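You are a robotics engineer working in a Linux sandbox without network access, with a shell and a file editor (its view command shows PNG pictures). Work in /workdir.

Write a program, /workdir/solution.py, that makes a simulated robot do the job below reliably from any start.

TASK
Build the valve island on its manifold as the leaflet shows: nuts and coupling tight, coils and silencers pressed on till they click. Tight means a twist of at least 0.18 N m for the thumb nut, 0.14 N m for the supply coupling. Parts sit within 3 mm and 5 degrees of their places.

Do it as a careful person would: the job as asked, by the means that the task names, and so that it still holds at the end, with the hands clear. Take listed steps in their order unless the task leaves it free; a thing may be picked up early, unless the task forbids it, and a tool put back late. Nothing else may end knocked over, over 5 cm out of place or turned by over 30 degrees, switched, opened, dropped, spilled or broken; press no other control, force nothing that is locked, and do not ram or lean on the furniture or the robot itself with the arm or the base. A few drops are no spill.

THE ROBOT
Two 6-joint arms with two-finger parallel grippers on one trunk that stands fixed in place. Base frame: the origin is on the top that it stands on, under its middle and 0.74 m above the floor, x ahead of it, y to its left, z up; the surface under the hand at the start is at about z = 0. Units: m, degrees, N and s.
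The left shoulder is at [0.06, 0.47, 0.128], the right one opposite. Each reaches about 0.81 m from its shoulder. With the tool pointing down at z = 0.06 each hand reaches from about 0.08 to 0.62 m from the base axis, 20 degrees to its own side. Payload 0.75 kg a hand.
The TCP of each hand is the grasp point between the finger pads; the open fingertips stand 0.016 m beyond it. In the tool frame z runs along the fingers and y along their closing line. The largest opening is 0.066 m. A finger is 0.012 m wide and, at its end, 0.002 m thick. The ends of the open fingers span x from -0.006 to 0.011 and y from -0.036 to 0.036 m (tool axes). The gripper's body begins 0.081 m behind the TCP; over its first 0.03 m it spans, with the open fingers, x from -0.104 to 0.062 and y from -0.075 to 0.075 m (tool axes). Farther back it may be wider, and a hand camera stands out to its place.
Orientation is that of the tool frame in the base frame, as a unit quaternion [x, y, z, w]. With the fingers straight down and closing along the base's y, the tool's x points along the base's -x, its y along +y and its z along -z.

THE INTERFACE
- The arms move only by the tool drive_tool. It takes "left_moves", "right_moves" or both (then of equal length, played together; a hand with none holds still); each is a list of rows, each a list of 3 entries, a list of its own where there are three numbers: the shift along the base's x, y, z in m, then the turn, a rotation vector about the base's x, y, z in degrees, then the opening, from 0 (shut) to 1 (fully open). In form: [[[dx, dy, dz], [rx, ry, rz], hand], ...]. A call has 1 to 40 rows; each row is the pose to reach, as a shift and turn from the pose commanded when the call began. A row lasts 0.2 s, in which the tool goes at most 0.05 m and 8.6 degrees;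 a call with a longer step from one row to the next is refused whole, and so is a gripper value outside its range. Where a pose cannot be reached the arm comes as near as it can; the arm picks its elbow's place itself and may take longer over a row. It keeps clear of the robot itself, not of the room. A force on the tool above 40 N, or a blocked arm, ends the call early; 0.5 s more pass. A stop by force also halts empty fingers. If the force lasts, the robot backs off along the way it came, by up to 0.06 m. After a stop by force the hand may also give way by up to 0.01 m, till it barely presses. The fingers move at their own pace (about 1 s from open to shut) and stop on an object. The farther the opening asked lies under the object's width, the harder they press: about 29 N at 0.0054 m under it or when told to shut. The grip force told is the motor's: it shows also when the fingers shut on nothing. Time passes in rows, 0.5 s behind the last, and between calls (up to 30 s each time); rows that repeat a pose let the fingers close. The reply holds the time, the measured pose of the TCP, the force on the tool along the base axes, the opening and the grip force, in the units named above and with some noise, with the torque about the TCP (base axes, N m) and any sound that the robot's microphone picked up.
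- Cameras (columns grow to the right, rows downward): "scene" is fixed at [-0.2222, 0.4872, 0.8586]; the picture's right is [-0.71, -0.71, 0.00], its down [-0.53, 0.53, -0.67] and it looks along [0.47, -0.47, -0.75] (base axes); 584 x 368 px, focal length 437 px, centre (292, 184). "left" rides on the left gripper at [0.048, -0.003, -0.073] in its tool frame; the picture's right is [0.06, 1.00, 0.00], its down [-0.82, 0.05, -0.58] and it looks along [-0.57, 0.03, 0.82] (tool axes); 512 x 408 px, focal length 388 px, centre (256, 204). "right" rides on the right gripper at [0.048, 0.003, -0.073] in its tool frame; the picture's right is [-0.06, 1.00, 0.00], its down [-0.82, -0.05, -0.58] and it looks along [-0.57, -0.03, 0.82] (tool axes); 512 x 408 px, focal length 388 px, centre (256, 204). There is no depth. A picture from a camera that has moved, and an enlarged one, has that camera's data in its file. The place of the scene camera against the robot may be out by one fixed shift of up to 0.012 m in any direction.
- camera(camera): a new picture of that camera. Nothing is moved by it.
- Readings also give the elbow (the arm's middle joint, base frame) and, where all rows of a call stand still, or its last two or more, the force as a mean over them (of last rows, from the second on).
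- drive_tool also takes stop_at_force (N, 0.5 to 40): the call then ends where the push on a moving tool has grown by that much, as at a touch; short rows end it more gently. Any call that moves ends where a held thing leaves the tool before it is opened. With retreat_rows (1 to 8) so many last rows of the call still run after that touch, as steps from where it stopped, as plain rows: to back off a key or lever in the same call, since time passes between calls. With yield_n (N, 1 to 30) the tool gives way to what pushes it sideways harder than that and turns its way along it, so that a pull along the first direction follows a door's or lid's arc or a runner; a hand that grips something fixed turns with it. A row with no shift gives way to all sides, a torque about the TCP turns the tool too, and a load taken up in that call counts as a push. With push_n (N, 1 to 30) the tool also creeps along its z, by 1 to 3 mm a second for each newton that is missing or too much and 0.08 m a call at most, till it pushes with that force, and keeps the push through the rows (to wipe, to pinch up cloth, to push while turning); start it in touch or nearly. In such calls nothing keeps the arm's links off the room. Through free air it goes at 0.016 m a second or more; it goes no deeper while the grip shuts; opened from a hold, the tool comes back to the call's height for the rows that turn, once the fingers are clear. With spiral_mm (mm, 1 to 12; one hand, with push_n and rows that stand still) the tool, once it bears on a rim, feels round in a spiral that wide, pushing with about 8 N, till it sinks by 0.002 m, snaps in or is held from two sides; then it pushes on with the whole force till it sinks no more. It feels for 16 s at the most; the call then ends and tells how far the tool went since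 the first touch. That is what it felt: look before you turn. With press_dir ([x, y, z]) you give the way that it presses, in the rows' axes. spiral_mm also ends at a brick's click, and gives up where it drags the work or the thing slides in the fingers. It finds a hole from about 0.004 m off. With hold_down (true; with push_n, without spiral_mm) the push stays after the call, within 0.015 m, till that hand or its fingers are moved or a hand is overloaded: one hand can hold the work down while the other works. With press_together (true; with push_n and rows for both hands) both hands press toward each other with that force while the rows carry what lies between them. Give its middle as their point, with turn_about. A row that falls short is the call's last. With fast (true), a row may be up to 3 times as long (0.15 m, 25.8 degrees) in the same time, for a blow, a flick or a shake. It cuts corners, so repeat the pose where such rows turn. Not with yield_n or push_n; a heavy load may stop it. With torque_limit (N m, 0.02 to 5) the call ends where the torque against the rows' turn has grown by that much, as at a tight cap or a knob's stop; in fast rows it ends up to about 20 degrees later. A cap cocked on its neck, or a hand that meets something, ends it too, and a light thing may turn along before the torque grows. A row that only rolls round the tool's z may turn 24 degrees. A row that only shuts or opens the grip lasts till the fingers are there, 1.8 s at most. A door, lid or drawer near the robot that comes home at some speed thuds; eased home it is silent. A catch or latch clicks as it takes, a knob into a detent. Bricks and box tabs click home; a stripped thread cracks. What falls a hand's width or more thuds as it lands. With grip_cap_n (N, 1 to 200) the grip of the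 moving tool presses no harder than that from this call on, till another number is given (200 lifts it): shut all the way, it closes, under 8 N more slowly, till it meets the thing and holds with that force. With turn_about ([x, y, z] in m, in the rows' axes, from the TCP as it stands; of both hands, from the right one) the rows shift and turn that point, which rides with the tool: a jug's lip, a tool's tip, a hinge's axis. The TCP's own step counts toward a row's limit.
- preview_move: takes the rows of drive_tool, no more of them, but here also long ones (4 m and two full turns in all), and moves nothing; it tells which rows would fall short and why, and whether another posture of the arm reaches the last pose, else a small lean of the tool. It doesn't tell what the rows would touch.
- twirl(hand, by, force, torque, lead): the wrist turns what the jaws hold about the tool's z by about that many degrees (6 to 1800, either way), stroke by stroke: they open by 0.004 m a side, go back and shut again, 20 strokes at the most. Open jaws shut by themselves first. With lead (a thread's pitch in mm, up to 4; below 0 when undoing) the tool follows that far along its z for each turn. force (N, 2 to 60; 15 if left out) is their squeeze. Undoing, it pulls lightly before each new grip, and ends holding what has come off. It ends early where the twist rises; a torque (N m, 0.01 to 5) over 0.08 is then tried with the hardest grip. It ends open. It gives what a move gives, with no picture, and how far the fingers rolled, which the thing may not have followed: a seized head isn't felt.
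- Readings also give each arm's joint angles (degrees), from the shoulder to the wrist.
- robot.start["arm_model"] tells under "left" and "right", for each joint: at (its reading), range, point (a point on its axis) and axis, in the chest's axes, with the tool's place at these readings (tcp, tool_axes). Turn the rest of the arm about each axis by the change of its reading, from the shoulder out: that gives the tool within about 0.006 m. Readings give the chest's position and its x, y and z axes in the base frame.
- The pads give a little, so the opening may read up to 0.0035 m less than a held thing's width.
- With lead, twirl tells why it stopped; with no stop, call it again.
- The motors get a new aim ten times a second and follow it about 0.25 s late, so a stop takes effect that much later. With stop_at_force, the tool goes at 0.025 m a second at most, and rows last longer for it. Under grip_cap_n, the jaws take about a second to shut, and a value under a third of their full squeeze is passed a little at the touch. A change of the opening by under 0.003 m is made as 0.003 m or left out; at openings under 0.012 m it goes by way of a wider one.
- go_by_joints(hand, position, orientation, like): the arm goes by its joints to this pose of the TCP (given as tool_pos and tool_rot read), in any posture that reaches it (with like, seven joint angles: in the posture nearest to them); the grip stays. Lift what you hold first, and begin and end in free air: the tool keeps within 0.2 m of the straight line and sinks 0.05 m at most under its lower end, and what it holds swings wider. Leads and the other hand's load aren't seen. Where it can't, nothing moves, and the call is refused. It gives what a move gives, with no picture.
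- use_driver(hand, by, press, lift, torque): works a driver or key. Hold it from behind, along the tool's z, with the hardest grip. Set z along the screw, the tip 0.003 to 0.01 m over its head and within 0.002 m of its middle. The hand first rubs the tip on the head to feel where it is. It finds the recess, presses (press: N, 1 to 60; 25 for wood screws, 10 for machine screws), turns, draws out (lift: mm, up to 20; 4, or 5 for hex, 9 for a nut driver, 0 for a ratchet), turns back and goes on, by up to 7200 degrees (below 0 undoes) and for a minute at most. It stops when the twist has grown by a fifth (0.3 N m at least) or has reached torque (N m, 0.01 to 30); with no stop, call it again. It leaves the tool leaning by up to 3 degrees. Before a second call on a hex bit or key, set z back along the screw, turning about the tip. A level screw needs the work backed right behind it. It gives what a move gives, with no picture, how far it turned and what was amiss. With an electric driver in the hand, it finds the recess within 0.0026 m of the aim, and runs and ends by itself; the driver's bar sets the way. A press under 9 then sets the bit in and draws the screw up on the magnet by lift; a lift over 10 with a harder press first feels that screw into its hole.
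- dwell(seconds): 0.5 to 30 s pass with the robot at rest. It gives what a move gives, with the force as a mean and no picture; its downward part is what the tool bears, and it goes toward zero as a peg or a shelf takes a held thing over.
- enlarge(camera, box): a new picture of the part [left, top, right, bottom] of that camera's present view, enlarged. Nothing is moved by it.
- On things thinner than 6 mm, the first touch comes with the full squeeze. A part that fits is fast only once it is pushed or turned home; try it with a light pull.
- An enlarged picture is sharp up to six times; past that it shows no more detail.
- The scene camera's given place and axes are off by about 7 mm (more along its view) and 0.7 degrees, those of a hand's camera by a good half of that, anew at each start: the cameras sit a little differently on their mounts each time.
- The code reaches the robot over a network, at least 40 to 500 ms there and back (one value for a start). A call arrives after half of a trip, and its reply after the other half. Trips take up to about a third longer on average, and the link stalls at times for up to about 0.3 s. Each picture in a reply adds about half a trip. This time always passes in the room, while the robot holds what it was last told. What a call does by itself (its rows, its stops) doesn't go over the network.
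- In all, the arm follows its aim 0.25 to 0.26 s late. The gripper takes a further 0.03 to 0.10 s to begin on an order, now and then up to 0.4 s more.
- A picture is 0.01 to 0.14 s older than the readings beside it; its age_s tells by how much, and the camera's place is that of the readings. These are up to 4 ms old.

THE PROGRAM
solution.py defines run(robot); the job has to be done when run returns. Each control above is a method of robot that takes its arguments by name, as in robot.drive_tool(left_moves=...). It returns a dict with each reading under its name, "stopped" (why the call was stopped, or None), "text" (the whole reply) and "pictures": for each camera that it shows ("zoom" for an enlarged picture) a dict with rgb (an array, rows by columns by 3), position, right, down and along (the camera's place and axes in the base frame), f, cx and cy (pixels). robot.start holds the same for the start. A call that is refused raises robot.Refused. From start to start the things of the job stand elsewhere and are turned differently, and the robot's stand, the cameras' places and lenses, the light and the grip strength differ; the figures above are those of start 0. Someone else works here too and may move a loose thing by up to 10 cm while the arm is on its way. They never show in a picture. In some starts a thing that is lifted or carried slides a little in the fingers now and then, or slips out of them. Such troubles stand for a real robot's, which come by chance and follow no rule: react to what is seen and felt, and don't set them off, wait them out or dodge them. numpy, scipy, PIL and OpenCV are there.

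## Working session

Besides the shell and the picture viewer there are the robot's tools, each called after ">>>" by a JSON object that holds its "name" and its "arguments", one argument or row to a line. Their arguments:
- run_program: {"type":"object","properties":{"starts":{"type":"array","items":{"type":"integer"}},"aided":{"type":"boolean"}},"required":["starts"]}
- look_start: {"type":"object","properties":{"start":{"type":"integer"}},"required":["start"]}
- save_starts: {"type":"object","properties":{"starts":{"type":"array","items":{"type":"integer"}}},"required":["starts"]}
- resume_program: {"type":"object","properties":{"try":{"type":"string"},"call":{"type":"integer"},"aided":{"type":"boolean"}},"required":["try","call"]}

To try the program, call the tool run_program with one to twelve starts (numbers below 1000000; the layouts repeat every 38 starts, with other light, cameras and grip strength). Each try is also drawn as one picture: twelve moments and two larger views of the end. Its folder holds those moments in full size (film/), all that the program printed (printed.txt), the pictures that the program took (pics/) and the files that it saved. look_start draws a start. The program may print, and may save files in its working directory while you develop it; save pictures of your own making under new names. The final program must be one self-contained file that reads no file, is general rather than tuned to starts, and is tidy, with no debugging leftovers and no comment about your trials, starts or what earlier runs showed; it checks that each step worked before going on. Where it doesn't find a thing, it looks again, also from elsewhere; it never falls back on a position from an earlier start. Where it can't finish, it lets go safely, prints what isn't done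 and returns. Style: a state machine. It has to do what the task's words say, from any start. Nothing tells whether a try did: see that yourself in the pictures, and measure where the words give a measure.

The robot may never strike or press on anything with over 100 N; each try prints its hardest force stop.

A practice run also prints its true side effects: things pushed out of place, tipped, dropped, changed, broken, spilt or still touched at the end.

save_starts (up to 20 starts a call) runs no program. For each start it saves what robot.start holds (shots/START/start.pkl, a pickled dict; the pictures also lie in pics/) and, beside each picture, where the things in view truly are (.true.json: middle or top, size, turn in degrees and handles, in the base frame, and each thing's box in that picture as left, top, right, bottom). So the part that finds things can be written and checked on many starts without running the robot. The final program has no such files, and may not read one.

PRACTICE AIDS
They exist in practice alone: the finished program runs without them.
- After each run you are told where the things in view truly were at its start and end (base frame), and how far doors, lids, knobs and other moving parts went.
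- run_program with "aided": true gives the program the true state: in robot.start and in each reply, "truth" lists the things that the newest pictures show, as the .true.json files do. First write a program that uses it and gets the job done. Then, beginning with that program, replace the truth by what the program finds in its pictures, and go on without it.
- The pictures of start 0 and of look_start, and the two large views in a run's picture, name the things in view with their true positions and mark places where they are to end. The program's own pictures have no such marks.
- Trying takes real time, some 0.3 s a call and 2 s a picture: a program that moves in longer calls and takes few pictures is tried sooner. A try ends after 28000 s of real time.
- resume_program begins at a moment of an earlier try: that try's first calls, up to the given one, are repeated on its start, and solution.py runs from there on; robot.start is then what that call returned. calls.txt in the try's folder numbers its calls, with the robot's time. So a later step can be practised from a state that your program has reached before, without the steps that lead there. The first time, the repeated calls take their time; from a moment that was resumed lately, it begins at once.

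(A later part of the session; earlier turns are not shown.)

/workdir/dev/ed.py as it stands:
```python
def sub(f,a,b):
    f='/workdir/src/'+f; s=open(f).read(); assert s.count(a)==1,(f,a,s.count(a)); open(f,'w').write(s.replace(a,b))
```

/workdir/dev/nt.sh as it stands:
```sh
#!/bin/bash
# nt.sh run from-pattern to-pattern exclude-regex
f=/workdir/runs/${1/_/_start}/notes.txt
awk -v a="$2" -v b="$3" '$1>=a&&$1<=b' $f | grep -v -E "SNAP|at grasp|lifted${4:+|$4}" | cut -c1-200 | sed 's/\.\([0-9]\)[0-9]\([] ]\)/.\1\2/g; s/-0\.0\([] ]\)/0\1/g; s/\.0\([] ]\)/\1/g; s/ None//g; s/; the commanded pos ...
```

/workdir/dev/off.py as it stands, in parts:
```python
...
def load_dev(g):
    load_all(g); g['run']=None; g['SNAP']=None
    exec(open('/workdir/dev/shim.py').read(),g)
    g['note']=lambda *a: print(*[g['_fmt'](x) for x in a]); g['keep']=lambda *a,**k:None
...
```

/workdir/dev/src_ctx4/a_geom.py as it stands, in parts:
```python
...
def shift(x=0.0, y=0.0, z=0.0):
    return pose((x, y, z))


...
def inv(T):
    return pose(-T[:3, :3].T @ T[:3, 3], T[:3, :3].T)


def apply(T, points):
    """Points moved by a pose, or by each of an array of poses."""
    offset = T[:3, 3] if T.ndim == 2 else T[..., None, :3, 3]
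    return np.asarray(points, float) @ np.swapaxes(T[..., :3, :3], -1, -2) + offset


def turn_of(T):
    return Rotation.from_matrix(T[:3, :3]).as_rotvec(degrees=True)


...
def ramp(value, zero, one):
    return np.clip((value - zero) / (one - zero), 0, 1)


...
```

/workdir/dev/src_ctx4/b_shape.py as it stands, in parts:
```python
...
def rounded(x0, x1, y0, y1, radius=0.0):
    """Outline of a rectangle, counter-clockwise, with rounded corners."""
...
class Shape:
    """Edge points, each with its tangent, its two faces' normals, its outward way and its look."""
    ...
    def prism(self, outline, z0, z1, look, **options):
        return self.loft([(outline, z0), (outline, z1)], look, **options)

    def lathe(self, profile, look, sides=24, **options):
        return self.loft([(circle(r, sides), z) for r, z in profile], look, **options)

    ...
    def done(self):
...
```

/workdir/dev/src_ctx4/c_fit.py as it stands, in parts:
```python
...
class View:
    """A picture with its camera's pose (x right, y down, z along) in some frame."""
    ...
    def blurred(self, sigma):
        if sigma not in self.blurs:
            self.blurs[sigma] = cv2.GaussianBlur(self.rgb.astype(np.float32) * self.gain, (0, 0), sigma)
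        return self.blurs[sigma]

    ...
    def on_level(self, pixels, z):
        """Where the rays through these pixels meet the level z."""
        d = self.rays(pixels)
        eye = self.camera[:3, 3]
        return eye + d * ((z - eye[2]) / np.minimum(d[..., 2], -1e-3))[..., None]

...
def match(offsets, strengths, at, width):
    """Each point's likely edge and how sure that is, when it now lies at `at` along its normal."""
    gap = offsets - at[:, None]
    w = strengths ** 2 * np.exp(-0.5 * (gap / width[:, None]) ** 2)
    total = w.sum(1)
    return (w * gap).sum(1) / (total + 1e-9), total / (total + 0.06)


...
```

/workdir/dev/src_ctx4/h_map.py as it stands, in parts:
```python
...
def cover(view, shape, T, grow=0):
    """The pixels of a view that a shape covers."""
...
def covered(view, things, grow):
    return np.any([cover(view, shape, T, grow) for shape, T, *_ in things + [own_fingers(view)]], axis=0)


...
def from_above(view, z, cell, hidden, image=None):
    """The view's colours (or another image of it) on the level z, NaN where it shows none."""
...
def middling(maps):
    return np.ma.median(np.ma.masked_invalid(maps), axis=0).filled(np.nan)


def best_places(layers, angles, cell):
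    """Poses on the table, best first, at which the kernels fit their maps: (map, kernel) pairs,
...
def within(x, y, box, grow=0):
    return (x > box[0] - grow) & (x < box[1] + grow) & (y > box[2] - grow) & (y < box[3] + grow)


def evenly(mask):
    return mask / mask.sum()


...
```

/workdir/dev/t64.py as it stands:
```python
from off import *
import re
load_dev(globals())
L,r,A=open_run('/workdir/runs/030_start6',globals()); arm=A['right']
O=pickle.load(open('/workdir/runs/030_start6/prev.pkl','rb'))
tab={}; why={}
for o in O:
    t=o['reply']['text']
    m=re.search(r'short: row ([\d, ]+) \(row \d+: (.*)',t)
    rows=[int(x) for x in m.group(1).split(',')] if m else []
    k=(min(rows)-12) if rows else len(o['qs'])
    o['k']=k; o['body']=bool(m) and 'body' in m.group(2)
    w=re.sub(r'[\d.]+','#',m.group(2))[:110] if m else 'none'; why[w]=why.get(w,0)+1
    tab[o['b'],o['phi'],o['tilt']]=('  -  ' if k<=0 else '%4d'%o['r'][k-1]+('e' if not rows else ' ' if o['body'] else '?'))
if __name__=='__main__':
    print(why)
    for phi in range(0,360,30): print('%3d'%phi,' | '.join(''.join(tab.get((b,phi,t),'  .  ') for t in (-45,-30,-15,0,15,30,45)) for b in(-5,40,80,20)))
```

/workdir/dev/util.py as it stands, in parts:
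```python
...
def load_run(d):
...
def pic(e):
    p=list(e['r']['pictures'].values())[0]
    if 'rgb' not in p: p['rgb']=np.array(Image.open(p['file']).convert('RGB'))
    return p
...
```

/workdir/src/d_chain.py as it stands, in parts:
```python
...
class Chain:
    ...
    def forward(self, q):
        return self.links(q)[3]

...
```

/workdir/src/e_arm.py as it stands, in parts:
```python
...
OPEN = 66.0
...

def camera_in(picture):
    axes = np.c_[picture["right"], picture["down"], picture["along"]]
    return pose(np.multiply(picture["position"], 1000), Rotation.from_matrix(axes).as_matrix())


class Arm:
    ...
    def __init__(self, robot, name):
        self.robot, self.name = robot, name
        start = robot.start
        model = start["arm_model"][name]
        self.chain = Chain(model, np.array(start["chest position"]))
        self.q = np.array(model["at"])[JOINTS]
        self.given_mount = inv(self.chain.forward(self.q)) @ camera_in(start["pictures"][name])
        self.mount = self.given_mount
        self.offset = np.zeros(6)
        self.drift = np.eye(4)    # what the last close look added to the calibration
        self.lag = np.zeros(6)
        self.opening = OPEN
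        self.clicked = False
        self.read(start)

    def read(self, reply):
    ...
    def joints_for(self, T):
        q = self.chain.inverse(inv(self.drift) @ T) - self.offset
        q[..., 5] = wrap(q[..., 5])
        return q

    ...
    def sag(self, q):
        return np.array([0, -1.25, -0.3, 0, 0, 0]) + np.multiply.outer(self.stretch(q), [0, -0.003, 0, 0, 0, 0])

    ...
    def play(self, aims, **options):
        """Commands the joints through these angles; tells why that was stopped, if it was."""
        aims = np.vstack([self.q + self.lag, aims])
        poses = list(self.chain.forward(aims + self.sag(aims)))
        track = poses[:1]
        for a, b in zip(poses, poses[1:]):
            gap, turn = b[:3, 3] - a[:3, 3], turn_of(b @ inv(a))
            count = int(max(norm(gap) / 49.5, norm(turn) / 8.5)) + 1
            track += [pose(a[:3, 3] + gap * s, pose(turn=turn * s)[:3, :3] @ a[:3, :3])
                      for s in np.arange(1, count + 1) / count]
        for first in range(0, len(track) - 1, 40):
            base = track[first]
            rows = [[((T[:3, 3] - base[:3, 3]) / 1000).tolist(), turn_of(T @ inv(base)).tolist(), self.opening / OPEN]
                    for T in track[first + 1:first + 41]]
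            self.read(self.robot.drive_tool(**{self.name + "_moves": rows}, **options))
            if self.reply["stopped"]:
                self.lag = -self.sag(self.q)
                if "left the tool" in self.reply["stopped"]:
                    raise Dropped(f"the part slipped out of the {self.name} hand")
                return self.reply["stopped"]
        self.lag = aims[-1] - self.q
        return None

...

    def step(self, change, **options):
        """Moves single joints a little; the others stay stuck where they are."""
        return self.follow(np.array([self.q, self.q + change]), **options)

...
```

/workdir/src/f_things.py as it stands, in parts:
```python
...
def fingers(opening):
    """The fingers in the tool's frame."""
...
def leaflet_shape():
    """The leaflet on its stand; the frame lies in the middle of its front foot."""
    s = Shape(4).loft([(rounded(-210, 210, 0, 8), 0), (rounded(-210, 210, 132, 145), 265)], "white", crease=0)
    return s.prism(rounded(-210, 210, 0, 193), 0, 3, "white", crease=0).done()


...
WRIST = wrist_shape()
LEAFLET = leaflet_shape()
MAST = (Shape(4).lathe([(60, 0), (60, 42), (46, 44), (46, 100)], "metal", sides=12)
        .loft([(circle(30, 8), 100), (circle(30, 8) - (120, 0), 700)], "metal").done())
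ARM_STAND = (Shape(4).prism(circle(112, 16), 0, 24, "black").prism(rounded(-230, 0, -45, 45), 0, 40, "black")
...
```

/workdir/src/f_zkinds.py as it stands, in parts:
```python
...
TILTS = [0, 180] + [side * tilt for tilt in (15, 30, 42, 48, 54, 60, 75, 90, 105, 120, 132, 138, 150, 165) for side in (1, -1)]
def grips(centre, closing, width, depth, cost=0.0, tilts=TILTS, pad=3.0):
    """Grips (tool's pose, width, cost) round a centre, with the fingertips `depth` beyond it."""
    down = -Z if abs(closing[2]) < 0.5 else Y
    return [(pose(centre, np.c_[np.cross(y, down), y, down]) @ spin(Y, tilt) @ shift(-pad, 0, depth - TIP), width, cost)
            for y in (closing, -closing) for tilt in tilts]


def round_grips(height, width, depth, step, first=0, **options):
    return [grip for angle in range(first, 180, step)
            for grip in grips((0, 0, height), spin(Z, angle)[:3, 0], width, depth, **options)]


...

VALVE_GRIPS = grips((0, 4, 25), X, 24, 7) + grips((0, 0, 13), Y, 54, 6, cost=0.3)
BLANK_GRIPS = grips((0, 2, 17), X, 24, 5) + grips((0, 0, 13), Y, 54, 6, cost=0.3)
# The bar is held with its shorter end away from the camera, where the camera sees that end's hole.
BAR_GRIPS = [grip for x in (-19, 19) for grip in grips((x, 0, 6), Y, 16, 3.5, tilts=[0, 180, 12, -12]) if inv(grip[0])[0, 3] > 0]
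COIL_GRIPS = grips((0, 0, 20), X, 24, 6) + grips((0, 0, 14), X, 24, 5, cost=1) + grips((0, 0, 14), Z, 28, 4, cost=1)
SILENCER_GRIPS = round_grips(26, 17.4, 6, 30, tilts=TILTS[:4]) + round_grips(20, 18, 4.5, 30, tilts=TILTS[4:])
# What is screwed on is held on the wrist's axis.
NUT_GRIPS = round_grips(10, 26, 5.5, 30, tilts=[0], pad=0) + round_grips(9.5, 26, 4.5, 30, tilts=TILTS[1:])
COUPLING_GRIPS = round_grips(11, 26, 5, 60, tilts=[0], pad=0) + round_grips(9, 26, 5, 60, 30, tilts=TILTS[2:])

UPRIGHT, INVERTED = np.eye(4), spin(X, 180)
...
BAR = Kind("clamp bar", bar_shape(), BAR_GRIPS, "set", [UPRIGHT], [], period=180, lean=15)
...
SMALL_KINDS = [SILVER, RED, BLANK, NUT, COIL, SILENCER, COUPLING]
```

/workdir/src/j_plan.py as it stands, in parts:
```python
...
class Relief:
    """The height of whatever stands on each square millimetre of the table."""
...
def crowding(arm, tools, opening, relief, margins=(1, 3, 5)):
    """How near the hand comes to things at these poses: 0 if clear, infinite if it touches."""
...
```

```bash
cd /workdir/dev; cat > t65.py <<'E'
from t64 import *
from scipy.optimize import differential_evolution
P=np.vstack([fingers(40).probes,WRIST.probes]); nf=len(fingers(40).probes)
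good=[];bad=[]
for o in O:
    c=o['centre']
    def rz(k):
        p=apply(arm.chain.forward(o['qs'][k]),P)-c; return np.c_[np.hypot(p[:,0],p[:,1]),p[:,2]]
    if o['k']>0: good.append((o,rz(o['k']-1)))
    if o['k']<len(o['qs']): bad.append((o,rz(max(o['k'],0))))
zs=np.arange(0,330,15)
for name,sl in(('fing',slice(0,nf)),('wrist',slice(nf,None))):
    A=np.vstack([g[sl] for _,g in good]); print(name,[(int(z),int(A[(A[:,1]>=z)&(A[:,1]<z+15),0].min(initial=999))) for z in zs])
# for the first bad pose: which point is nearest to the free envelope, and by how much
A=np.vstack([g for _,g in good]); env=np.array([A[(A[:,1]>=z-7)&(A[:,1]<z+7),0].min(initial=999) for z in np.arange(-10,400)])
for o,g in bad[::5]:
    d=g[:,0]-env[np.clip(g[:,1]+10,0,409).astype(int)]; i=d.argmin(); print((o['b'],o['phi'],o['tilt'],int(d[i]),'F' if i<nf else 'W',*P[i].astype(int).tolist(),'z',int(g[i,1]),'r',int(g[i,0])).__repr__().replace(',','').replace("'",''),end=' ')
E
python3 t65.py
```

```text
fing [(0, 95), (15, 100), (30, 106), (45, 103), (60, 102), (75, 96), (90, 102), (105, 999), (120, 999), (135, 999), (150, 999), (165, 999), (180, 999), (195, 999), (210, 999), (225, 999), (240, 999), (255, 999), (270, 999), (285, 999), (300, 999), (315, 999)]
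wrist [(0, 157), (15, 124), (30, 112), (45, 108), (60, 93), (75, 57), (90, 56), (105, 49), (120, 49), (135, 49), (150, 49), (165, 49), (180, 49), (195, 62), (210, 53), (225, 62), (240, 72), (255, 79), (270, 97), (285, 999), (300, 999), (315, 999)]
(-5 0 0 13 F 22 27 -42 z 60 r 116) (-5 0 45 0 F 8 -19 15 z 13 r 95) (-5 30 -30 10 W 64 14 -74 z 50 r 113) (-5 60 -15 15 W 26 62 -62 z 71 r 105) (-5 90 0 6 F -2 44 -42 z 60 r 110) (-5 90 45 20 W -8 62 -62 z 56 r 123) (-5 120 30 9 W -26 77 -81 z 75 r 98) (-5 150 15 31 W -110 30 -124 z 109 r 86) (-5 150 -45 6 F -11 32 -10 z 33 r 111) (-5 210 -30 1 F -13 -34 -15 z 38 r 108) (-5 240 -15 0 F -20 -43 -34 z 56 r 103) (-5 270 0 6 F -2 -44 -42 z 60 r 110) (-5 270 45 23 W -4 -62 -62 z 59 r 126) (-5 300 30 6 F 15 -36 -19 z 42 r 112) (-5 330 15 9 F 15 -37 -21 z 43 r 116) (-5 330 -45 9 W 26 -77 -98 z 69 r 102) (40 0 -30 -25 W 42 0 -240 z 204 r 33) (40 30 30 0 F 14 34 -15 z 38 r 107) (40 60 15 11 F 18 43 -34 z 56 r 114) (40 60 -45 5 W 26 77 -81 z 56 r 108) (40 90 -30 21 W 26 62 -62 z 58 r 125) (40 120 -15 9 F -20 43 -34 z 56 r 113) (40 150 0 0 W -110 30 -124 z 142 r 49) (40 150 45 -28 W -110 30 -150 z 46 r 77) (40 210 30 -18 W -110 -30 -112 z 59 r 85) (40 240 15 25 W -26 -62 -62 z 71 r 115) (40 240 -45 0 F -14 -36 -19 z 42 r 107) (40 270 -30 12 W 26 -62 -62 z 58 r 116) (40 300 -15 25 W 26 -62 -62 z 71 r 115) (40 330 0 14 F 22 -42 -42 z 60 r 117) (40 330 45 4 F 11 -28 -1 z 27 r 106) (80 0 30 1 F 13 -22 -10 z 33 r 106) (80 30 -15 8 W 64 14 -74 z 72 r 97) (80 60 0 -1 F 19 44 -42 z 60 r 101) (80 60 45 0 F 15 36 -19 z 42 r 107) (80 90 30 21 W -26 62 -62 z 58 r 125) (80 120 15 10 W -26 62 -62 z 71 r 100) (80 120 -45 -4 F -14 36 -19 z 42 r 102) (80 150 -30 -2 F -13 34 -15 z 38 r 103) (80 210 30 -18 W -110 -30 -112 z 59 r 85) (80 240 15 15 W -26 -62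 -62 z 71 r 105) (80 240 -45 0 F -14 -36 -19 z 42 r 107) (80 270 -30 21 W 26 -62 -62 z 58 r 125) (80 300 -15 10 W 26 -62 -62 z 71 r 100) (80 330 0 4 F 22 -42 -42 z 60 r 107) (80 330 45 0 F 11 -28 -1 z 27 r 101) (20 0 30 5 F 10 21 2 z 35 r 111) (20 30 -15 -3 W 29 29 -240 z 256 r 74) (20 60 0 13 F 16 40 -28 z 60 r 116) (20 60 45 5 F 11 29 -3 z 42 r 112) (20 90 30 24 F -3 43 -37 z 62 r 128) (20 120 15 15 F -20 43 -34 z 60 r 118) (20 120 -45 1 F -9 30 -6 z 43 r 108) (20 150 -30 -3 F -9 30 -6 z 42 r 102) (20 210 -15 4 W -110 -30 -136 z 191 r 64) (20 240 0 12 F -18 -40 -28 z 60 r 115) (20 240 45 9 W -26 -77 -81 z 70 r 99) (20 270 30 24 F -3 -43 -37 z 62 r 128) (20 300 15 9 F 16 -38 -24 z 60 r 112) (20 300 -45 18 W 26 -77 -81 z 70 r 108) (20 330 -30 0 W 9 -38 -240 z 235 r 63) 
```

```bash
cd /workdir/dev; cat > t66.py <<'E'
from t64 import *
import sys
def table(shape):
    rel=Relief([(shape,shift(*O[0]['centre'][:2]))]); t={}; over=[]; loss=[]
    for o in O:
        c=crowding(arm,arm.chain.forward(o['qs']),40,rel)
        k=np.argmax(np.r_[np.isinf(c),True]); k0=np.argmax(np.r_[c>0.5,True])
        d=(k-max(o['k'],0))*5; t[o['b'],o['phi'],o['tilt']]=d
        over.append((d,(k0-max(o['k'],0))*5,o['r'][o['k']-1] if o['k']>0 else 999))
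    return t,np.array(over)
for R1,H1,R2 in ((104,66,55),(108,66,60),(108,72,70),(110,72,75)):
    t,ov=table(Shape(4).lathe([(R1,0),(R1,H1),(R2,H1+6),(R2,280)],'black',sides=16).done())
    n=ov[:,2]<=165
    print(R1,H1,R2,'optimistic',(ov[:,0]>0).mean().round(2),'with soft',(ov[:,1]>0).mean().round(2),'near: opt',(ov[n,0]>0).mean().round(2),(ov[n,1]>0).mean().round(2),'mean',ov[n,0].mean().round(1),ov[n,0].min(),ov[n,0].max())
    if R2==70:
        for phi in range(0,360,30): print('%3d'%phi,' | '.join(''.join('%4s'%t.get((b,phi,tt),'.') for tt in (-45,-30,-15,0,15,30,45)) for b in(-5,40,80,20)))
E
python3 t66.py
```

```text
104 66 55 optimistic 0.16 with soft 0.02 near: opt 0.21 0.05 mean -23.9 -95 15
108 66 60 optimistic 0.07 with soft 0.0 near: opt 0.08 0.01 mean -28.5 -95 10
108 72 70 optimistic 0.04 with soft 0.0 near: opt 0.05 0.0 mean -33.8 -95 10
  0    .   0 -30 -75 -35  -5 -10 |    .   0 -25 -80 -50 -15 -10 |    .   0 -35 -80 -40 -10 -15 |    . -10 -40 -80 -45   0   0
 30  -10 -20 -35 -60 -25  -5 -10 |    0 -25 -35 -65 -40 -10 -10 |   -5 -30 -45 -60 -20  -5 -10 |   -5 -35 -50 -60 -35   0   0
 60    0 -15 -35 -50 -30 -10   0 |   -5 -15 -30 -50 -35 -10   0 |  -10 -30 -35 -60 -30  -5   0 |  -15 -20 -50 -55 -40   0   5
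 90   10 -35 -25 -55 -25 -20   0 |    5 -40 -40 -60 -45 -30  -5 |    0 -45 -60 -60 -20 -15   0 |    0 -10 -50 -60 -60 -25   0
120    5 -70 -25 -55 -25 -20  -5 |    5 -70 -30 -50 -25 -15 -10 |   -5 -80 -40 -60 -40 -20  -5 |    0   0 -30 -55 -45 -15  -5
150    0 -85 -20 -55  -5   0   0 |    0 -90 -35 -65 -10   0   0 |  -10 -95 -30 -65  -5   0   0 |   -5 -10 -40 -70 -50   0   0
180    .   .   .   .   .   .   . |    .   .   .   .   .   .   . |    .   .   .   .   .   .   . |    .   .   .   .   .   .   .
210   -5 -90 -25 -65  -5   0   0 |   -5 -90 -40 -65  -5   0   0 |   -5 -90 -25 -65 -50   0   0 |    0   0 -35 -60 -50   0   0
240    0 -75 -30 -55 -35 -15   0 |    0 -70 -35 -50 -25 -10  -5 |    0 -75 -30 -60 -35 -30 -10 |   10  -5 -40 -55 -50 -20 -15
270    0 -40 -45 -55 -25 -20  10 |   -5 -50 -45 -60 -35 -20   5 |    0 -40 -20 -60 -60 -35   0 |    0 -25 -60 -60 -50  -5   0
300  -10 -25 -30 -55 -25 -10   5 |  -10 -15 -25 -50 -30  -5   5 |  -10 -25 -40 -60 -40 -25  -5 |   -5 -20 -45 -55 -30   0   0
330    0 -25 -45 -55 -20   5  -5 |    0 -25 -45 -60 -35   0  -5 |  -10 -30 -40 -65 -25 -10 -10 |  -10 -30 -50 -70 -40   0  -5
110 72 75 optimistic 0.03 with soft 0.0 near: opt 0.04 0.0 mean -36.7 -95 5
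```

```bash
cd /workdir/dev; sed -i 's/(R2,280)/(R2,170)/; s/for R1,H1,R2 in .*/for R1,H1,R2 in ((104,66,52),(108,66,52),(108,70,60),(111,72,70)):/; s/if R2==70/if R2==60/' t66.py; python3 t66.py
```

```text
104 66 52 optimistic 0.51 with soft 0.11 near: opt 0.56 0.19 mean -2.7 -95 20
108 66 52 optimistic 0.37 with soft 0.05 near: opt 0.38 0.07 mean -6.2 -95 15
108 70 60 optimistic 0.34 with soft 0.02 near: opt 0.37 0.05 mean -7.3 -95 15
  0    .   0  -5  10   5  -5 -10 |    .   0   0   5   5  -5 -10 |    .   0 -10   0   0 -10 -15 |    .  -5  25   5   5   0   0
 30  -10 -20  -5   5   5  -5 -10 |    0 -25  -5   5   5  -5 -10 |   -5 -30 -15   5   5  -5 -10 |   -5 -20  15  15  10   0   0
 60    0 -15  -5   5  -5   0   0 |   -5 -15   0  10   5   5   0 |  -10 -30  -5  -5  -5   0   0 |  -10   5   5   5  10  10   5
 90   10 -35  10   5   5   5   5 |    5 -40   0   5   0  -5   0 |    0 -45 -25   0   5   5   5 |    0   5   5   5   5  10   0
120    5 -70  10   0   5 -15  -5 |    5 -70  10  10   5 -10 -10 |   -5 -80  -5  -5 -10 -15  -5 |    0   0   5  10  10  10   0
150    0 -85  -5 -15  25   0   0 |    0 -90  -5 -20  20   0   0 |  -10 -95 -20 -20  25   0   0 |   -5   0 -15 -25 -20   0   0
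180    .   .   .   .   .   .   . |    .   .   .   .   .   .   . |    .   .   .   .   .   .   . |    .   .   .   .   .   .   .
210   -5 -90 -10 -20  25   0   0 |   -5 -90 -10 -15  25   0   0 |   -5 -90 -15 -20 -20   0   0 |    0  10  -5 -10 -20   0   0
240    0 -75  -5   0  -5  -5   0 |    0 -70   5  10   5  -5  -5 |    0 -75  -5  -5  -5 -25 -10 |   10   5  10   5   5   5 -10
270    5 -40 -15   0  10  10  10 |    0 -50   0   5   5   0   5 |    5 -40   5   0 -25   0   0 |    0  10   5   5   5  10   0
300  -10 -25   0   0   5   5   5 |  -10 -15   5  10   5   5   5 |  -10 -25 -10  -5 -10  -5  -5 |    0   5  10  10   5   0   0
330    0 -25 -15  10  10   5  -5 |    0 -25 -15  10  10   5  -5 |  -10 -30 -10   0   5 -10 -10 |  -10 -10  15   5   0   0  -5
111 72 70 optimistic 0.15 with soft 0.01 near: opt 0.17 0.01 mean -12.7 -95 15
```

```bash
cd /workdir/dev; ./nt.sh 028_1 600 680 "STATE|guess" | head -50; cat ../runs/028_start1/printed.txt | tail -8
```

```text
601 gripped 23 24 33.1 [-0.1 0.7 0.7 -0.3 0 0]
603 TROUBLE the part slipped out of the right hand
612 identify [221.7 -82.6] ((coil 73) (blanking block 56) (silver valve 39)) coil 0.42
615 identify [221.7 -82.6] ((blanking block 51) (coil 49) (silver valve 27)) coil 0.42
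617 identify [221.7 -82.6] ((coil 71) (silencer 30) (blanking block 30)) coil 0.42
617 MOVE coil on station 2 right 0 0.7 False [354.5 -385.1] [311.5 -50.5 78]
620 hover coil 92.7 0.75
621    close 0.6 0.9 [-0.8 -0.7 0 0 0 1.3]
623 gripped 23 24 33.3 [1.1 1.1 -0.3 0.2 0.1 -0.2]
626 held 0.6 0.6 110.3 [0 -0.2 -0.2 0.7 -0.3 0.3] 
626 island 0.5 248 [0.4 0 -0.7 0.4 0.3 -0.2]
626 error [0.8 0.1 46.6 1 -0.4 0.2]
628 held 0.6 0.6 110.8 [0 -0.2 -0.3 0.9 -0.5 0.5] 
628 island 0.5 214 [0 0.2 0.1 0 0 0]
629 held 0.5 0.5 152 [0 -0.2 -0.1 0.6 -0.3 0.4] 
629 error [0 0.8 30 -0.1 0 0.1]
631 aligned (0 0) [0.6 0.2 30.2 0 0.1 -0.2] 2
632 dipped [0.8 -0.5 20.8 -0.6 -0.7 -0.2]
632    TRUE [313 -51 113] -90 2
632    TRUE [313 -13 92] -90 0
633 sunk 14 [1.4 -1.2 13.9 0.1 0 -0.2]
634 sunk -3 [0.7 -1 0.8 0.2 0.5 0.1]
635 pushed 6 [1.2 -1.5 0.6 0.3 0.7 0.1] (0 1.1 12.10)
636 pushed 12 [1.4 -1.6 0.4 0.2 0.7 0.1] (1.8 4.3 18.00)
637 pushed 18 [1.3 -1.1 -0.5 0.4 0.8 0.1] (2.2 6.4 19.90) snap
639 released [1.8 -2 -1.4 0.2 0.8 0.1]
643 inspect coil on station 2 0.6 0.6 [0.3 -0.4 0 0.4 0.1 -1.1] (0.6 0.6 0.2 0.2 0.2 0.17)
643    TRUE [312 -51 92] -90 0
643    TRUE [313 -13 92] -90 0
643 MOVE coil on station 4 right 126 14 True [223.1 -82.4] [107.8 -47 27]
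646 hover coil 23.8 0.30
652 identify [221.4 -83.3] ((coil 73) (blanking block 56) (silver valve 37)) coil 0.42
655 identify [221.4 -83.3] ((silver valve 28) (coil 24) (blanking block 22)) coil 0.42
657 identify [221.4 -83.3] ((silver valve 34) (blanking block 22) (coil 17)) coil 0.42
657 MOVE coil on station 4 right 126 14 True [223.2 -83.3] [107.8 -47 27]
659 hover coil 22.9 0.29
660    close 0.1 -2.5 [0 14.1 3.4 -5 0 0]
662 gripped 26.6 28 32.9 [-1.7 1.3 -0.4 -0.2 -0.3 0.4]
665 held 0.2 0.6 39.3 [-4.9 5.7 0.1 0 -1.6 6.6] SLID
669 released [1.2 6.9 -1.3 0.1 -0.1 -0.1]
671 MOVE coil on station 4 left 6 6 True [119.7 -40.7] [123.2 -134.3 0]
675 hover coil -18.7 0.12
While in 'grasp': the part slipped out of the left hand
While in 'fasten': the thumb nut is not between the fingers
While in 'bring': the part slipped out of the right hand
Not done: coil on station 4, silencer 1, silencer 2, supply coupling
```

```bash
cd /workdir/dev; python3 hv.py 4 0.8 028_1:612,615,617,659,660,665,675,657 && echo ok
```

```text
ok
```

View /workdir/dev/a.png

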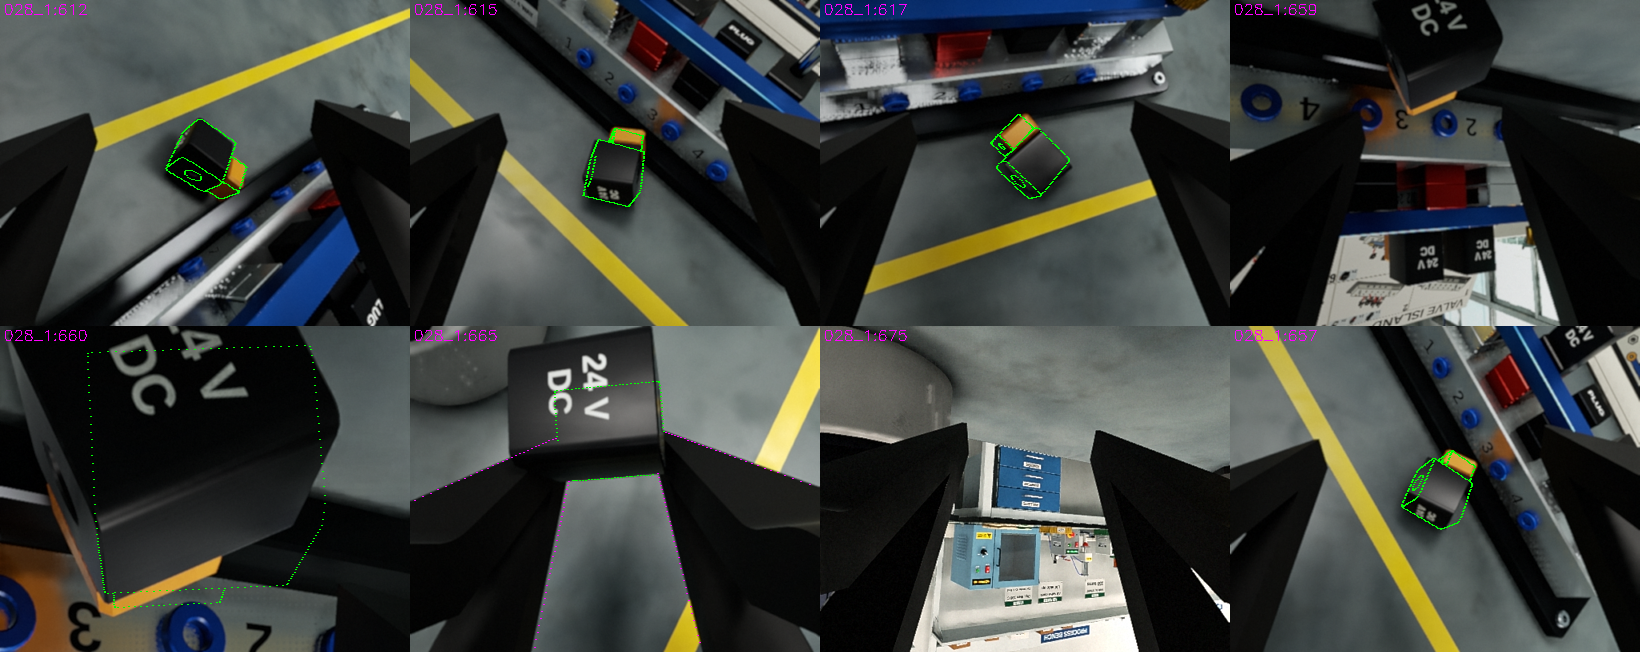

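```bash
cd /workdir/dev; cat > t67.py <<'E'
from off import *
load_dev(globals())
KINDS={k.name:k for k in SMALL_KINDS+[BAR]}
ims=[]
for r in (0,1,2,6,7):
    L=load_run(f'/workdir/runs/028_start{r}'); out={}
    for i,e in enumerate(L[:130]):
        d=dict(e['extra']).get('check')
        if not d or 'place' not in d: continue
        v=View(pic(e),d['camera']); rgb=v.blurred(0.7)+4
        tb=np.median(rgb[(np.ptp(rgb,axis=2)<0.3*rgb.mean(2))&(rgb.mean(2)>45)],axis=0)
        R,G_,B=np.moveaxis(rgb/tb,-1,0); lev=(R+G_+B)/3; w=(R-B)/(R+B+.3); hue=(G_-B)/np.maximum(R-B,.05)
        m=cover(v,KINDS[d['kind']].shape,d['T'],0)
        P=v.on_level(np.stack(np.meshgrid(np.arange(512),np.arange(408)),-1),0)
        tape=cv2.erode(((w>.15)&~cover(v,KINDS[d['kind']].shape,d['T'],9)&(np.abs(P[...,0]-180)<70)&(hue>.6)).astype(np.uint8),np.ones((5,5)))>0
        F=np.dstack([lev,w,hue])
        if tape.sum()>1500: out.setdefault('tape',[]).append(np.percentile(F[tape],[10,50,90],axis=0).T); out.setdefault('tx',[]).append(np.percentile(P[tape][:,0],[10,50,90]))
        if d['kind'] in('thumb nut','silencer') and (m&(w>.15)).sum()>300: out.setdefault(d['kind'],[]).append(np.percentile(F[m&(w>.15)],[10,50,90],axis=0).T)
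    print(r,'tx',np.median(out.pop('tx'),axis=0))
    for k,v in out.items(): print('   ',k,len(v),np.median(v,axis=0).ravel())
E
python3 t67.py
```

```text
0 tx [179.07 183.81 188.39]
    tape 13 [1.41 1.5  1.62 0.42 0.56 0.7  0.69 0.74 0.77]
    thumb nut 4 [0.37 1.41 1.67 0.3  0.52 0.58 0.61 0.66 0.7 ]
    silencer 2 [0.25 0.65 1.06 0.38 0.6  0.63 0.5  0.56 0.58]
1 tx [177.76 182.12 186.15]
    tape 7 [1.33 1.41 1.48 0.48 0.57 0.68 0.77 0.8  0.82]
    thumb nut 2 [0.19 1.05 1.23 0.3  0.53 0.58 0.58 0.66 0.69]
    silencer 2 [0.28 0.72 1.09 0.36 0.59 0.62 0.51 0.57 0.62]
2 tx [167.61 171.86 176.37]
    tape 12 [1.17 1.31 1.45 0.47 0.55 0.66 0.69 0.73 0.76]
    silencer 2 [0.26 0.74 0.98 0.28 0.55 0.57 0.53 0.58 0.63]
    thumb nut 3 [0.27 0.98 1.12 0.3  0.55 0.59 0.51 0.6  0.64]
6 tx [126.14 130.39 134.79]
    tape 7 [1.37 1.51 1.67 0.48 0.59 0.68 0.73 0.76 0.77]
    thumb nut 2 [0.22 1.25 1.5  0.32 0.51 0.56 0.6  0.67 0.7 ]
    silencer 2 [0.29 0.65 1.13 0.39 0.59 0.62 0.5  0.57 0.62]
7 tx [173.54 177.87 182.09]
    tape 10 [1.47 1.59 1.7  0.51 0.64 0.74 0.71 0.76 0.79]
    thumb nut 2 [0.28 0.67 0.89 0.34 0.63 0.7  0.5  0.58 0.6 ]
    silencer 3 [0.23 0.68 1.1  0.37 0.59 0.62 0.52 0.56 0.59]
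```

```bash
cd /workdir/dev; python3 - <<'E'
import pickle,re,glob,numpy as np
O=pickle.load(open('/workdir/runs/030_start6/prev.pkl','rb'))
for o in O:
    if 'short: row' not in o['reply']['text']: print({k:v for k,v in o['reply'].items() if k!='text'}); break
print({k:str(v)[:230] for k,v in O[3]['reply'].items() if k!='text'})
H={};C={};I={}
for f in glob.glob('/workdir/runs/028_*/notes.txt'):
    k=None
    for l in open(f):
        m=re.match(r'\d+ hover (.*) (\S+) (\S+)$',l)
        if m: k=m.group(1); H.setdefault(k,[]).append((float(m.group(3)),int(float(m.group(2)))))
        m=re.match(r'\d+ +close (\S+)',l)
        if m: C.setdefault(k,[]).append(float(m.group(1)))
        m=re.match(r'\d+ identify .*\)\) (.*) (\S+)$',l)
        if m: I.setdefault(m.group(1),[]).append(float(m.group(2)))
for k in H: print(k,'hover',' '.join('%.2f/%d'%x for x in sorted(H[k])[:9]),'\n   close',sorted(C[k])[:9],'ident',np.percentile(I[k],[0,10,25,50,90]).round(2))
E
```

```text
{'stopped': None, 'every row is in reach': '', 'truth': [{'name': 'silver air valve', 'centre': [0.163, 0.124, 0.03], 'size': [0.024, 0.054, 0.06], 'yaw': -180.0, 'tilt': 0, 'foot_top_z': [0.0, 0.06]}, {'name': 'red air valve', 'centre': [0.134, 0.224, 0.03], 'size': [0.024, 0.054, 0.06], 'yaw': -25.0, 'tilt': 0, 'foot_top_z': [0.0, 0.06]}, {'name': 'silver air valve', 'centre': [0.11, 0.047, 0.03], 'size': [0.024, 0.054, 0.06], 'yaw': -17.0, 'tilt': 0, 'foot_top_z': [0.0, 0.06]}, {'name': 'blanking block', 'centre': [0.303, 0.269, 0.015], 'size': [0.024, 0.054, 0.03], 'yaw': 30.0, 'tilt': 0, 'foot_top_z': [0.0, 0.03]}, {'name': 'clamp bar', 'centre': [0.335, 0.466, 0.005], 'size': [0.22, 0.016, 0.01], 'yaw': 108.0, 'tilt': 0, 'foot_top_z': [0.0, 0.01]}, {'name': 'thumb nut', 'centre': [0.389, 0.305, 0.008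], 'size': [0.026, 0.026, 0.015], 'yaw': -7.0, 'tilt': 0, 'foot_top_z': [0.0, 0.015]}, {'name': 'thumb nut', 'centre': [0.398, 0.136, 0.008], 'size': [0.026, 0.026, 0.015], 'yaw': 0.0, 'tilt': 0, 'foot_top_z': [0.0, 0.015]}, {'name': 'solenoid coil', 'centre': [0.325, -0.2, 0.014], 'size': [0.024, 0.041, 0.028], 'yaw': -112.0, 'tilt': 0, 'foot_top_z': [0.0, 0.028]}, {'name': 'solenoid coil', 'centre': [0.359, -0.255, 0.014], 'size': [0.024, 0.041, 0.028], 'yaw': -67.0, 'tilt': 0, 'foot_top_z': [0.0, 0.028]}, {'name': 'solenoid coil', 'centre': [0.38, -0.022, 0.014], 'size': [0.024, 0.041, 0.028], 'yaw': -148.0, 'tilt': 0, 'foot_top_z': [0.0, 0.028]}, {'name': 'exhaust silencer', 'centre': [0.078, -0.327, 0.009], 'size': [0.019, 0.019, 0.039], 'yaw': -16.0, 'tilt': 94, 'foot_top_z': [-0.002, 0.02]}, {'name': 'exhaust silencer', 'centre': [0.385, -0.16, 0.009], 'size': [0.019, 0.019, 0.039], 'yaw': -2.0, 'tilt': 94, 'foot_top_z': [-0.002, 0.02]}, {'name': 'supply coupling', 'centre': [0.159, -0.142, 0.012], 'size': [0.026, 0.024, 0.037], 'yaw': 55.0, 'tilt': 90, 'foot_top_z': [0.0, 0.024]}], 'pictures': {}}
{'stopped': 'None', 'right hand would fall short': "row 32, 33, 34, 35, 36 (row 32: the arm would meet the robot's body; short by 0.004 m and 0.0 degrees; no clear posture reaches the last pose from here)", 'truth': "[{'name': 'silver air valve', 'centre': [0.163, 0.124, 0.03], 'size': [0.024, 0.054, 0.06], 'yaw': -180.0, 'tilt': 0, 'foot_top_z': [0.0, 0.06]}, {'name': 'red air valve', 'centre': [0.134, 0.224, 0.03], 'size': [0.024, 0.054, 0.0", 'pictures': '{}'}
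silver valve hover 0.66/51 0.66/65 0.68/60 0.74/68 0.74/69 0.75/67 0.76/80 0.78/43 0.78/69 
   close [0.63, 0.66, 0.71, 0.71, 0.72, 0.73, 0.77, 0.77, 0.8] ident [0.24 0.29 0.33 0.57 0.72]
red valve hover 0.73/80 0.74/101 0.77/96 0.78/92 0.79/91 0.79/111 0.82/100 
   close [0.73, 0.76, 0.77, 0.78, 0.8, 0.81, 0.83] ident [0.4  0.66 0.77 0.79 0.83]
blanking block hover 0.67/84 0.74/80 0.82/80 0.84/88 0.85/113 0.86/113 
   close [0.78, 0.82, 0.86, 0.87, 0.88, 0.89] ident [0.19 0.19 0.24 0.27 0.43]
clamp bar hover 0.77/154 0.81/189 0.84/169 0.84/178 0.86/199 0.87/190 0.87/193 0.89/190 
   close [0.73, 0.81, 0.83, 0.84, 0.86, 0.86, 0.87, 0.88] ident [0.72 0.72 0.75 0.83 0.88]
thumb nut hover 0.41/30 0.59/26 0.72/78 0.73/61 0.75/74 0.79/80 0.83/78 0.83/88 0.84/90 
   close [0.28, 0.6, 0.61, 0.62, 0.65, 0.65, 0.65, 0.66, 0.67] ident [0.24 0.36 0.48 0.78 0.88]
coil hover 0.12/-18 0.19/2 0.29/22 0.30/23 0.64/37 0.66/50 0.67/70 0.68/86 0.68/97 
   close [0.15, 0.61, 0.62, 0.62, 0.65, 0.65, 0.65, 0.65, 0.66] ident [0.23 0.36 0.42 0.69 0.85]
silencer hover 0.83/51 0.83/52 0.84/57 0.84/80 0.84/80 0.85/55 0.86/83 0.87/78 0.87/83 
   close [0.78, 0.79, 0.8, 0.82, 0.83, 0.83, 0.83, 0.84, 0.85] ident [0.22 0.77 0.82 0.86 0.87]
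supply coupling hover 0.68/29 0.70/23 0.71/43 0.75/33 
   close [0.57, 0.58, 0.61, 0.65] ident [0.16 0.23 0.27 0.32 0.7 ]
```

```bash
cd /workdir; rm -rf dev/src_ctx6; cp -r src dev/src_ctx6; cd dev; python3 - <<'E'
from ed import sub
# ---- arm
sub('e_arm.py','''def camera_in(picture):''','''def row_for(T, base, opening):
    return [((T[:3, 3] - base[:3, 3]) / 1000).tolist(), turn_of(T @ inv(base)).tolist(), opening / OPEN]


def camera_in(picture):''')
sub('e_arm.py','''            base = track[first]
            rows = [[((T[:3, 3] - base[:3, 3]) / 1000).tolist(), turn_of(T @ inv(base)).tolist(), self.opening / OPEN]
                    for T in track[first + 1:first + 41]]
''','''            rows = [row_for(T, track[first], self.opening) for T in track[first + 1:first + 41]]
''')
sub('e_arm.py','''                self.lag = -self.sag(self.q)
''','''                self.lag = np.zeros(6)
''')
sub('e_arm.py','''    def step(self, change, **options):''','''    def can_reach(self, T):
        """Whether the robot lets the tool go straight to a pose near by; it keeps clear of itself."""
        base, aim = self.chain.forward(np.array([self.q + self.lag + self.sag(self.q), self.joints_for(T)]))
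        reply = self.robot.preview_move(**{self.name + "_moves": [row_for(aim, base, self.opening)]})
        return "robot's body" not in reply["text"]

    def step(self, change, **options):''')
# ---- things
sub('f_things.py','''LEAFLET = leaflet_shape()
''','''LEAFLET = leaflet_shape()
TAPE = Shape(8).prism(rounded(-6, 6, -700, 700), 0, 0.1, "brass", crease=0, foot=0).done()
''')
s=open('../src/f_things.py').read()
s+='''# The robot does not let a hand come nearer to an arm's stand than this.
KEEP_CLEAR = Shape(8).lathe([(108, 0), (108, 70), (60, 76), (60, 170)], "black", sides=16).done()
'''
open('../src/f_things.py','w').write(s)
sub('f_zkinds.py','''VALVE_GRIPS = grips((0, 4, 25), X, 24, 7) + grips((0, 0, 13), Y, 54, 6, cost=0.3)
BLANK_GRIPS = grips((0, 2, 17), X, 24, 5) + grips((0, 0, 13), Y, 54, 6, cost=0.3)
''','''BODY_GRIPS = grips((0, 0, 13), Y, 54, 6, cost=0.3) + grips((0, -15, 11), Z, 22, 4, cost=2) + grips((0, -15, 13), X, 24, 5, cost=2)
VALVE_GRIPS = grips((0, 4, 25), X, 24, 7) + grips((0, 19, 25), X, 24, 7, cost=2) + BODY_GRIPS
BLANK_GRIPS = grips((0, 2, 17), X, 24, 5) + grips((0, 17, 20), X, 24, 5, cost=2) + BODY_GRIPS
''')
sub('f_zkinds.py','''COIL_GRIPS = grips((0, 0, 20), X, 24, 6) + grips((0, 0, 14), X, 24, 5, cost=1) + grips((0, 0, 14), Z, 28, 4, cost=1)
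SILENCER_GRIPS = round_grips(26, 17.4, 6, 30, tilts=TILTS[:4]) + round_grips(20, 18, 4.5, 30, tilts=TILTS[4:])
''','''COIL_GRIPS = (grips((0, 0, 20), X, 24, 6) + grips((0, 0, 14), X, 24, 5, cost=1) + grips((0, 0, 14), Z, 28, 4, cost=1)
              + grips((0, 6.5, 12), Y, 41, 4, cost=2))
SILENCER_GRIPS = (round_grips(26, 17.4, 6, 30, tilts=TILTS[:4]) + round_grips(20, 18, 4.5, 30, tilts=TILTS[4:])
                  + grips((0, 0, 19.5), Z, 39, 3, cost=4))
''')
sub('f_zkinds.py','''NUT_GRIPS = round_grips(10, 26, 5.5, 30, tilts=[0], pad=0) + round_grips(9.5, 26, 4.5, 30, tilts=TILTS[1:])
COUPLING_GRIPS = round_grips(11, 26, 5, 60, tilts=[0], pad=0) + round_grips(9, 26, 5, 60, 30, tilts=TILTS[2:])
''','''NUT_GRIPS = (round_grips(10, 26, 5.5, 30, tilts=[0], pad=0) + round_grips(8.5, 26, 2, 30, tilts=TILTS[1:])
             + grips((0, 0, 7.5), Z, 15, 3, cost=2))
COUPLING_GRIPS = (round_grips(11, 26, 5, 60, tilts=[0], pad=0) + round_grips(9, 26, 5, 60, 30, tilts=TILTS[2:])
                  + grips((0, 0, 18.5), Z, 37, 4, cost=4))
''')
# ---- map
s=open('../src/h_map.py').read()
s+='''

def guess_tape(views, things):
    """A yellow line along the table."""
    colour = middling([from_above(view, 0, 4, covered(view, things, 4)) for view in views])
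    yellow = ramp((colour[..., 0] - colour[..., 2]) / colour.sum(2), 0.1, 0.3)
    line = (-6, 6, -250, 250)
    return best_places([(yellow, lambda x, y: evenly(within(x, y, line)))], np.arange(-15, 15.5, 1), 4)[0]
'''
open('../src/h_map.py','w').write(s)
E
grep -n "tape\|guess_parts\|recognise\|evidence" ../src/*.py | wc -l
```

```text
15
```

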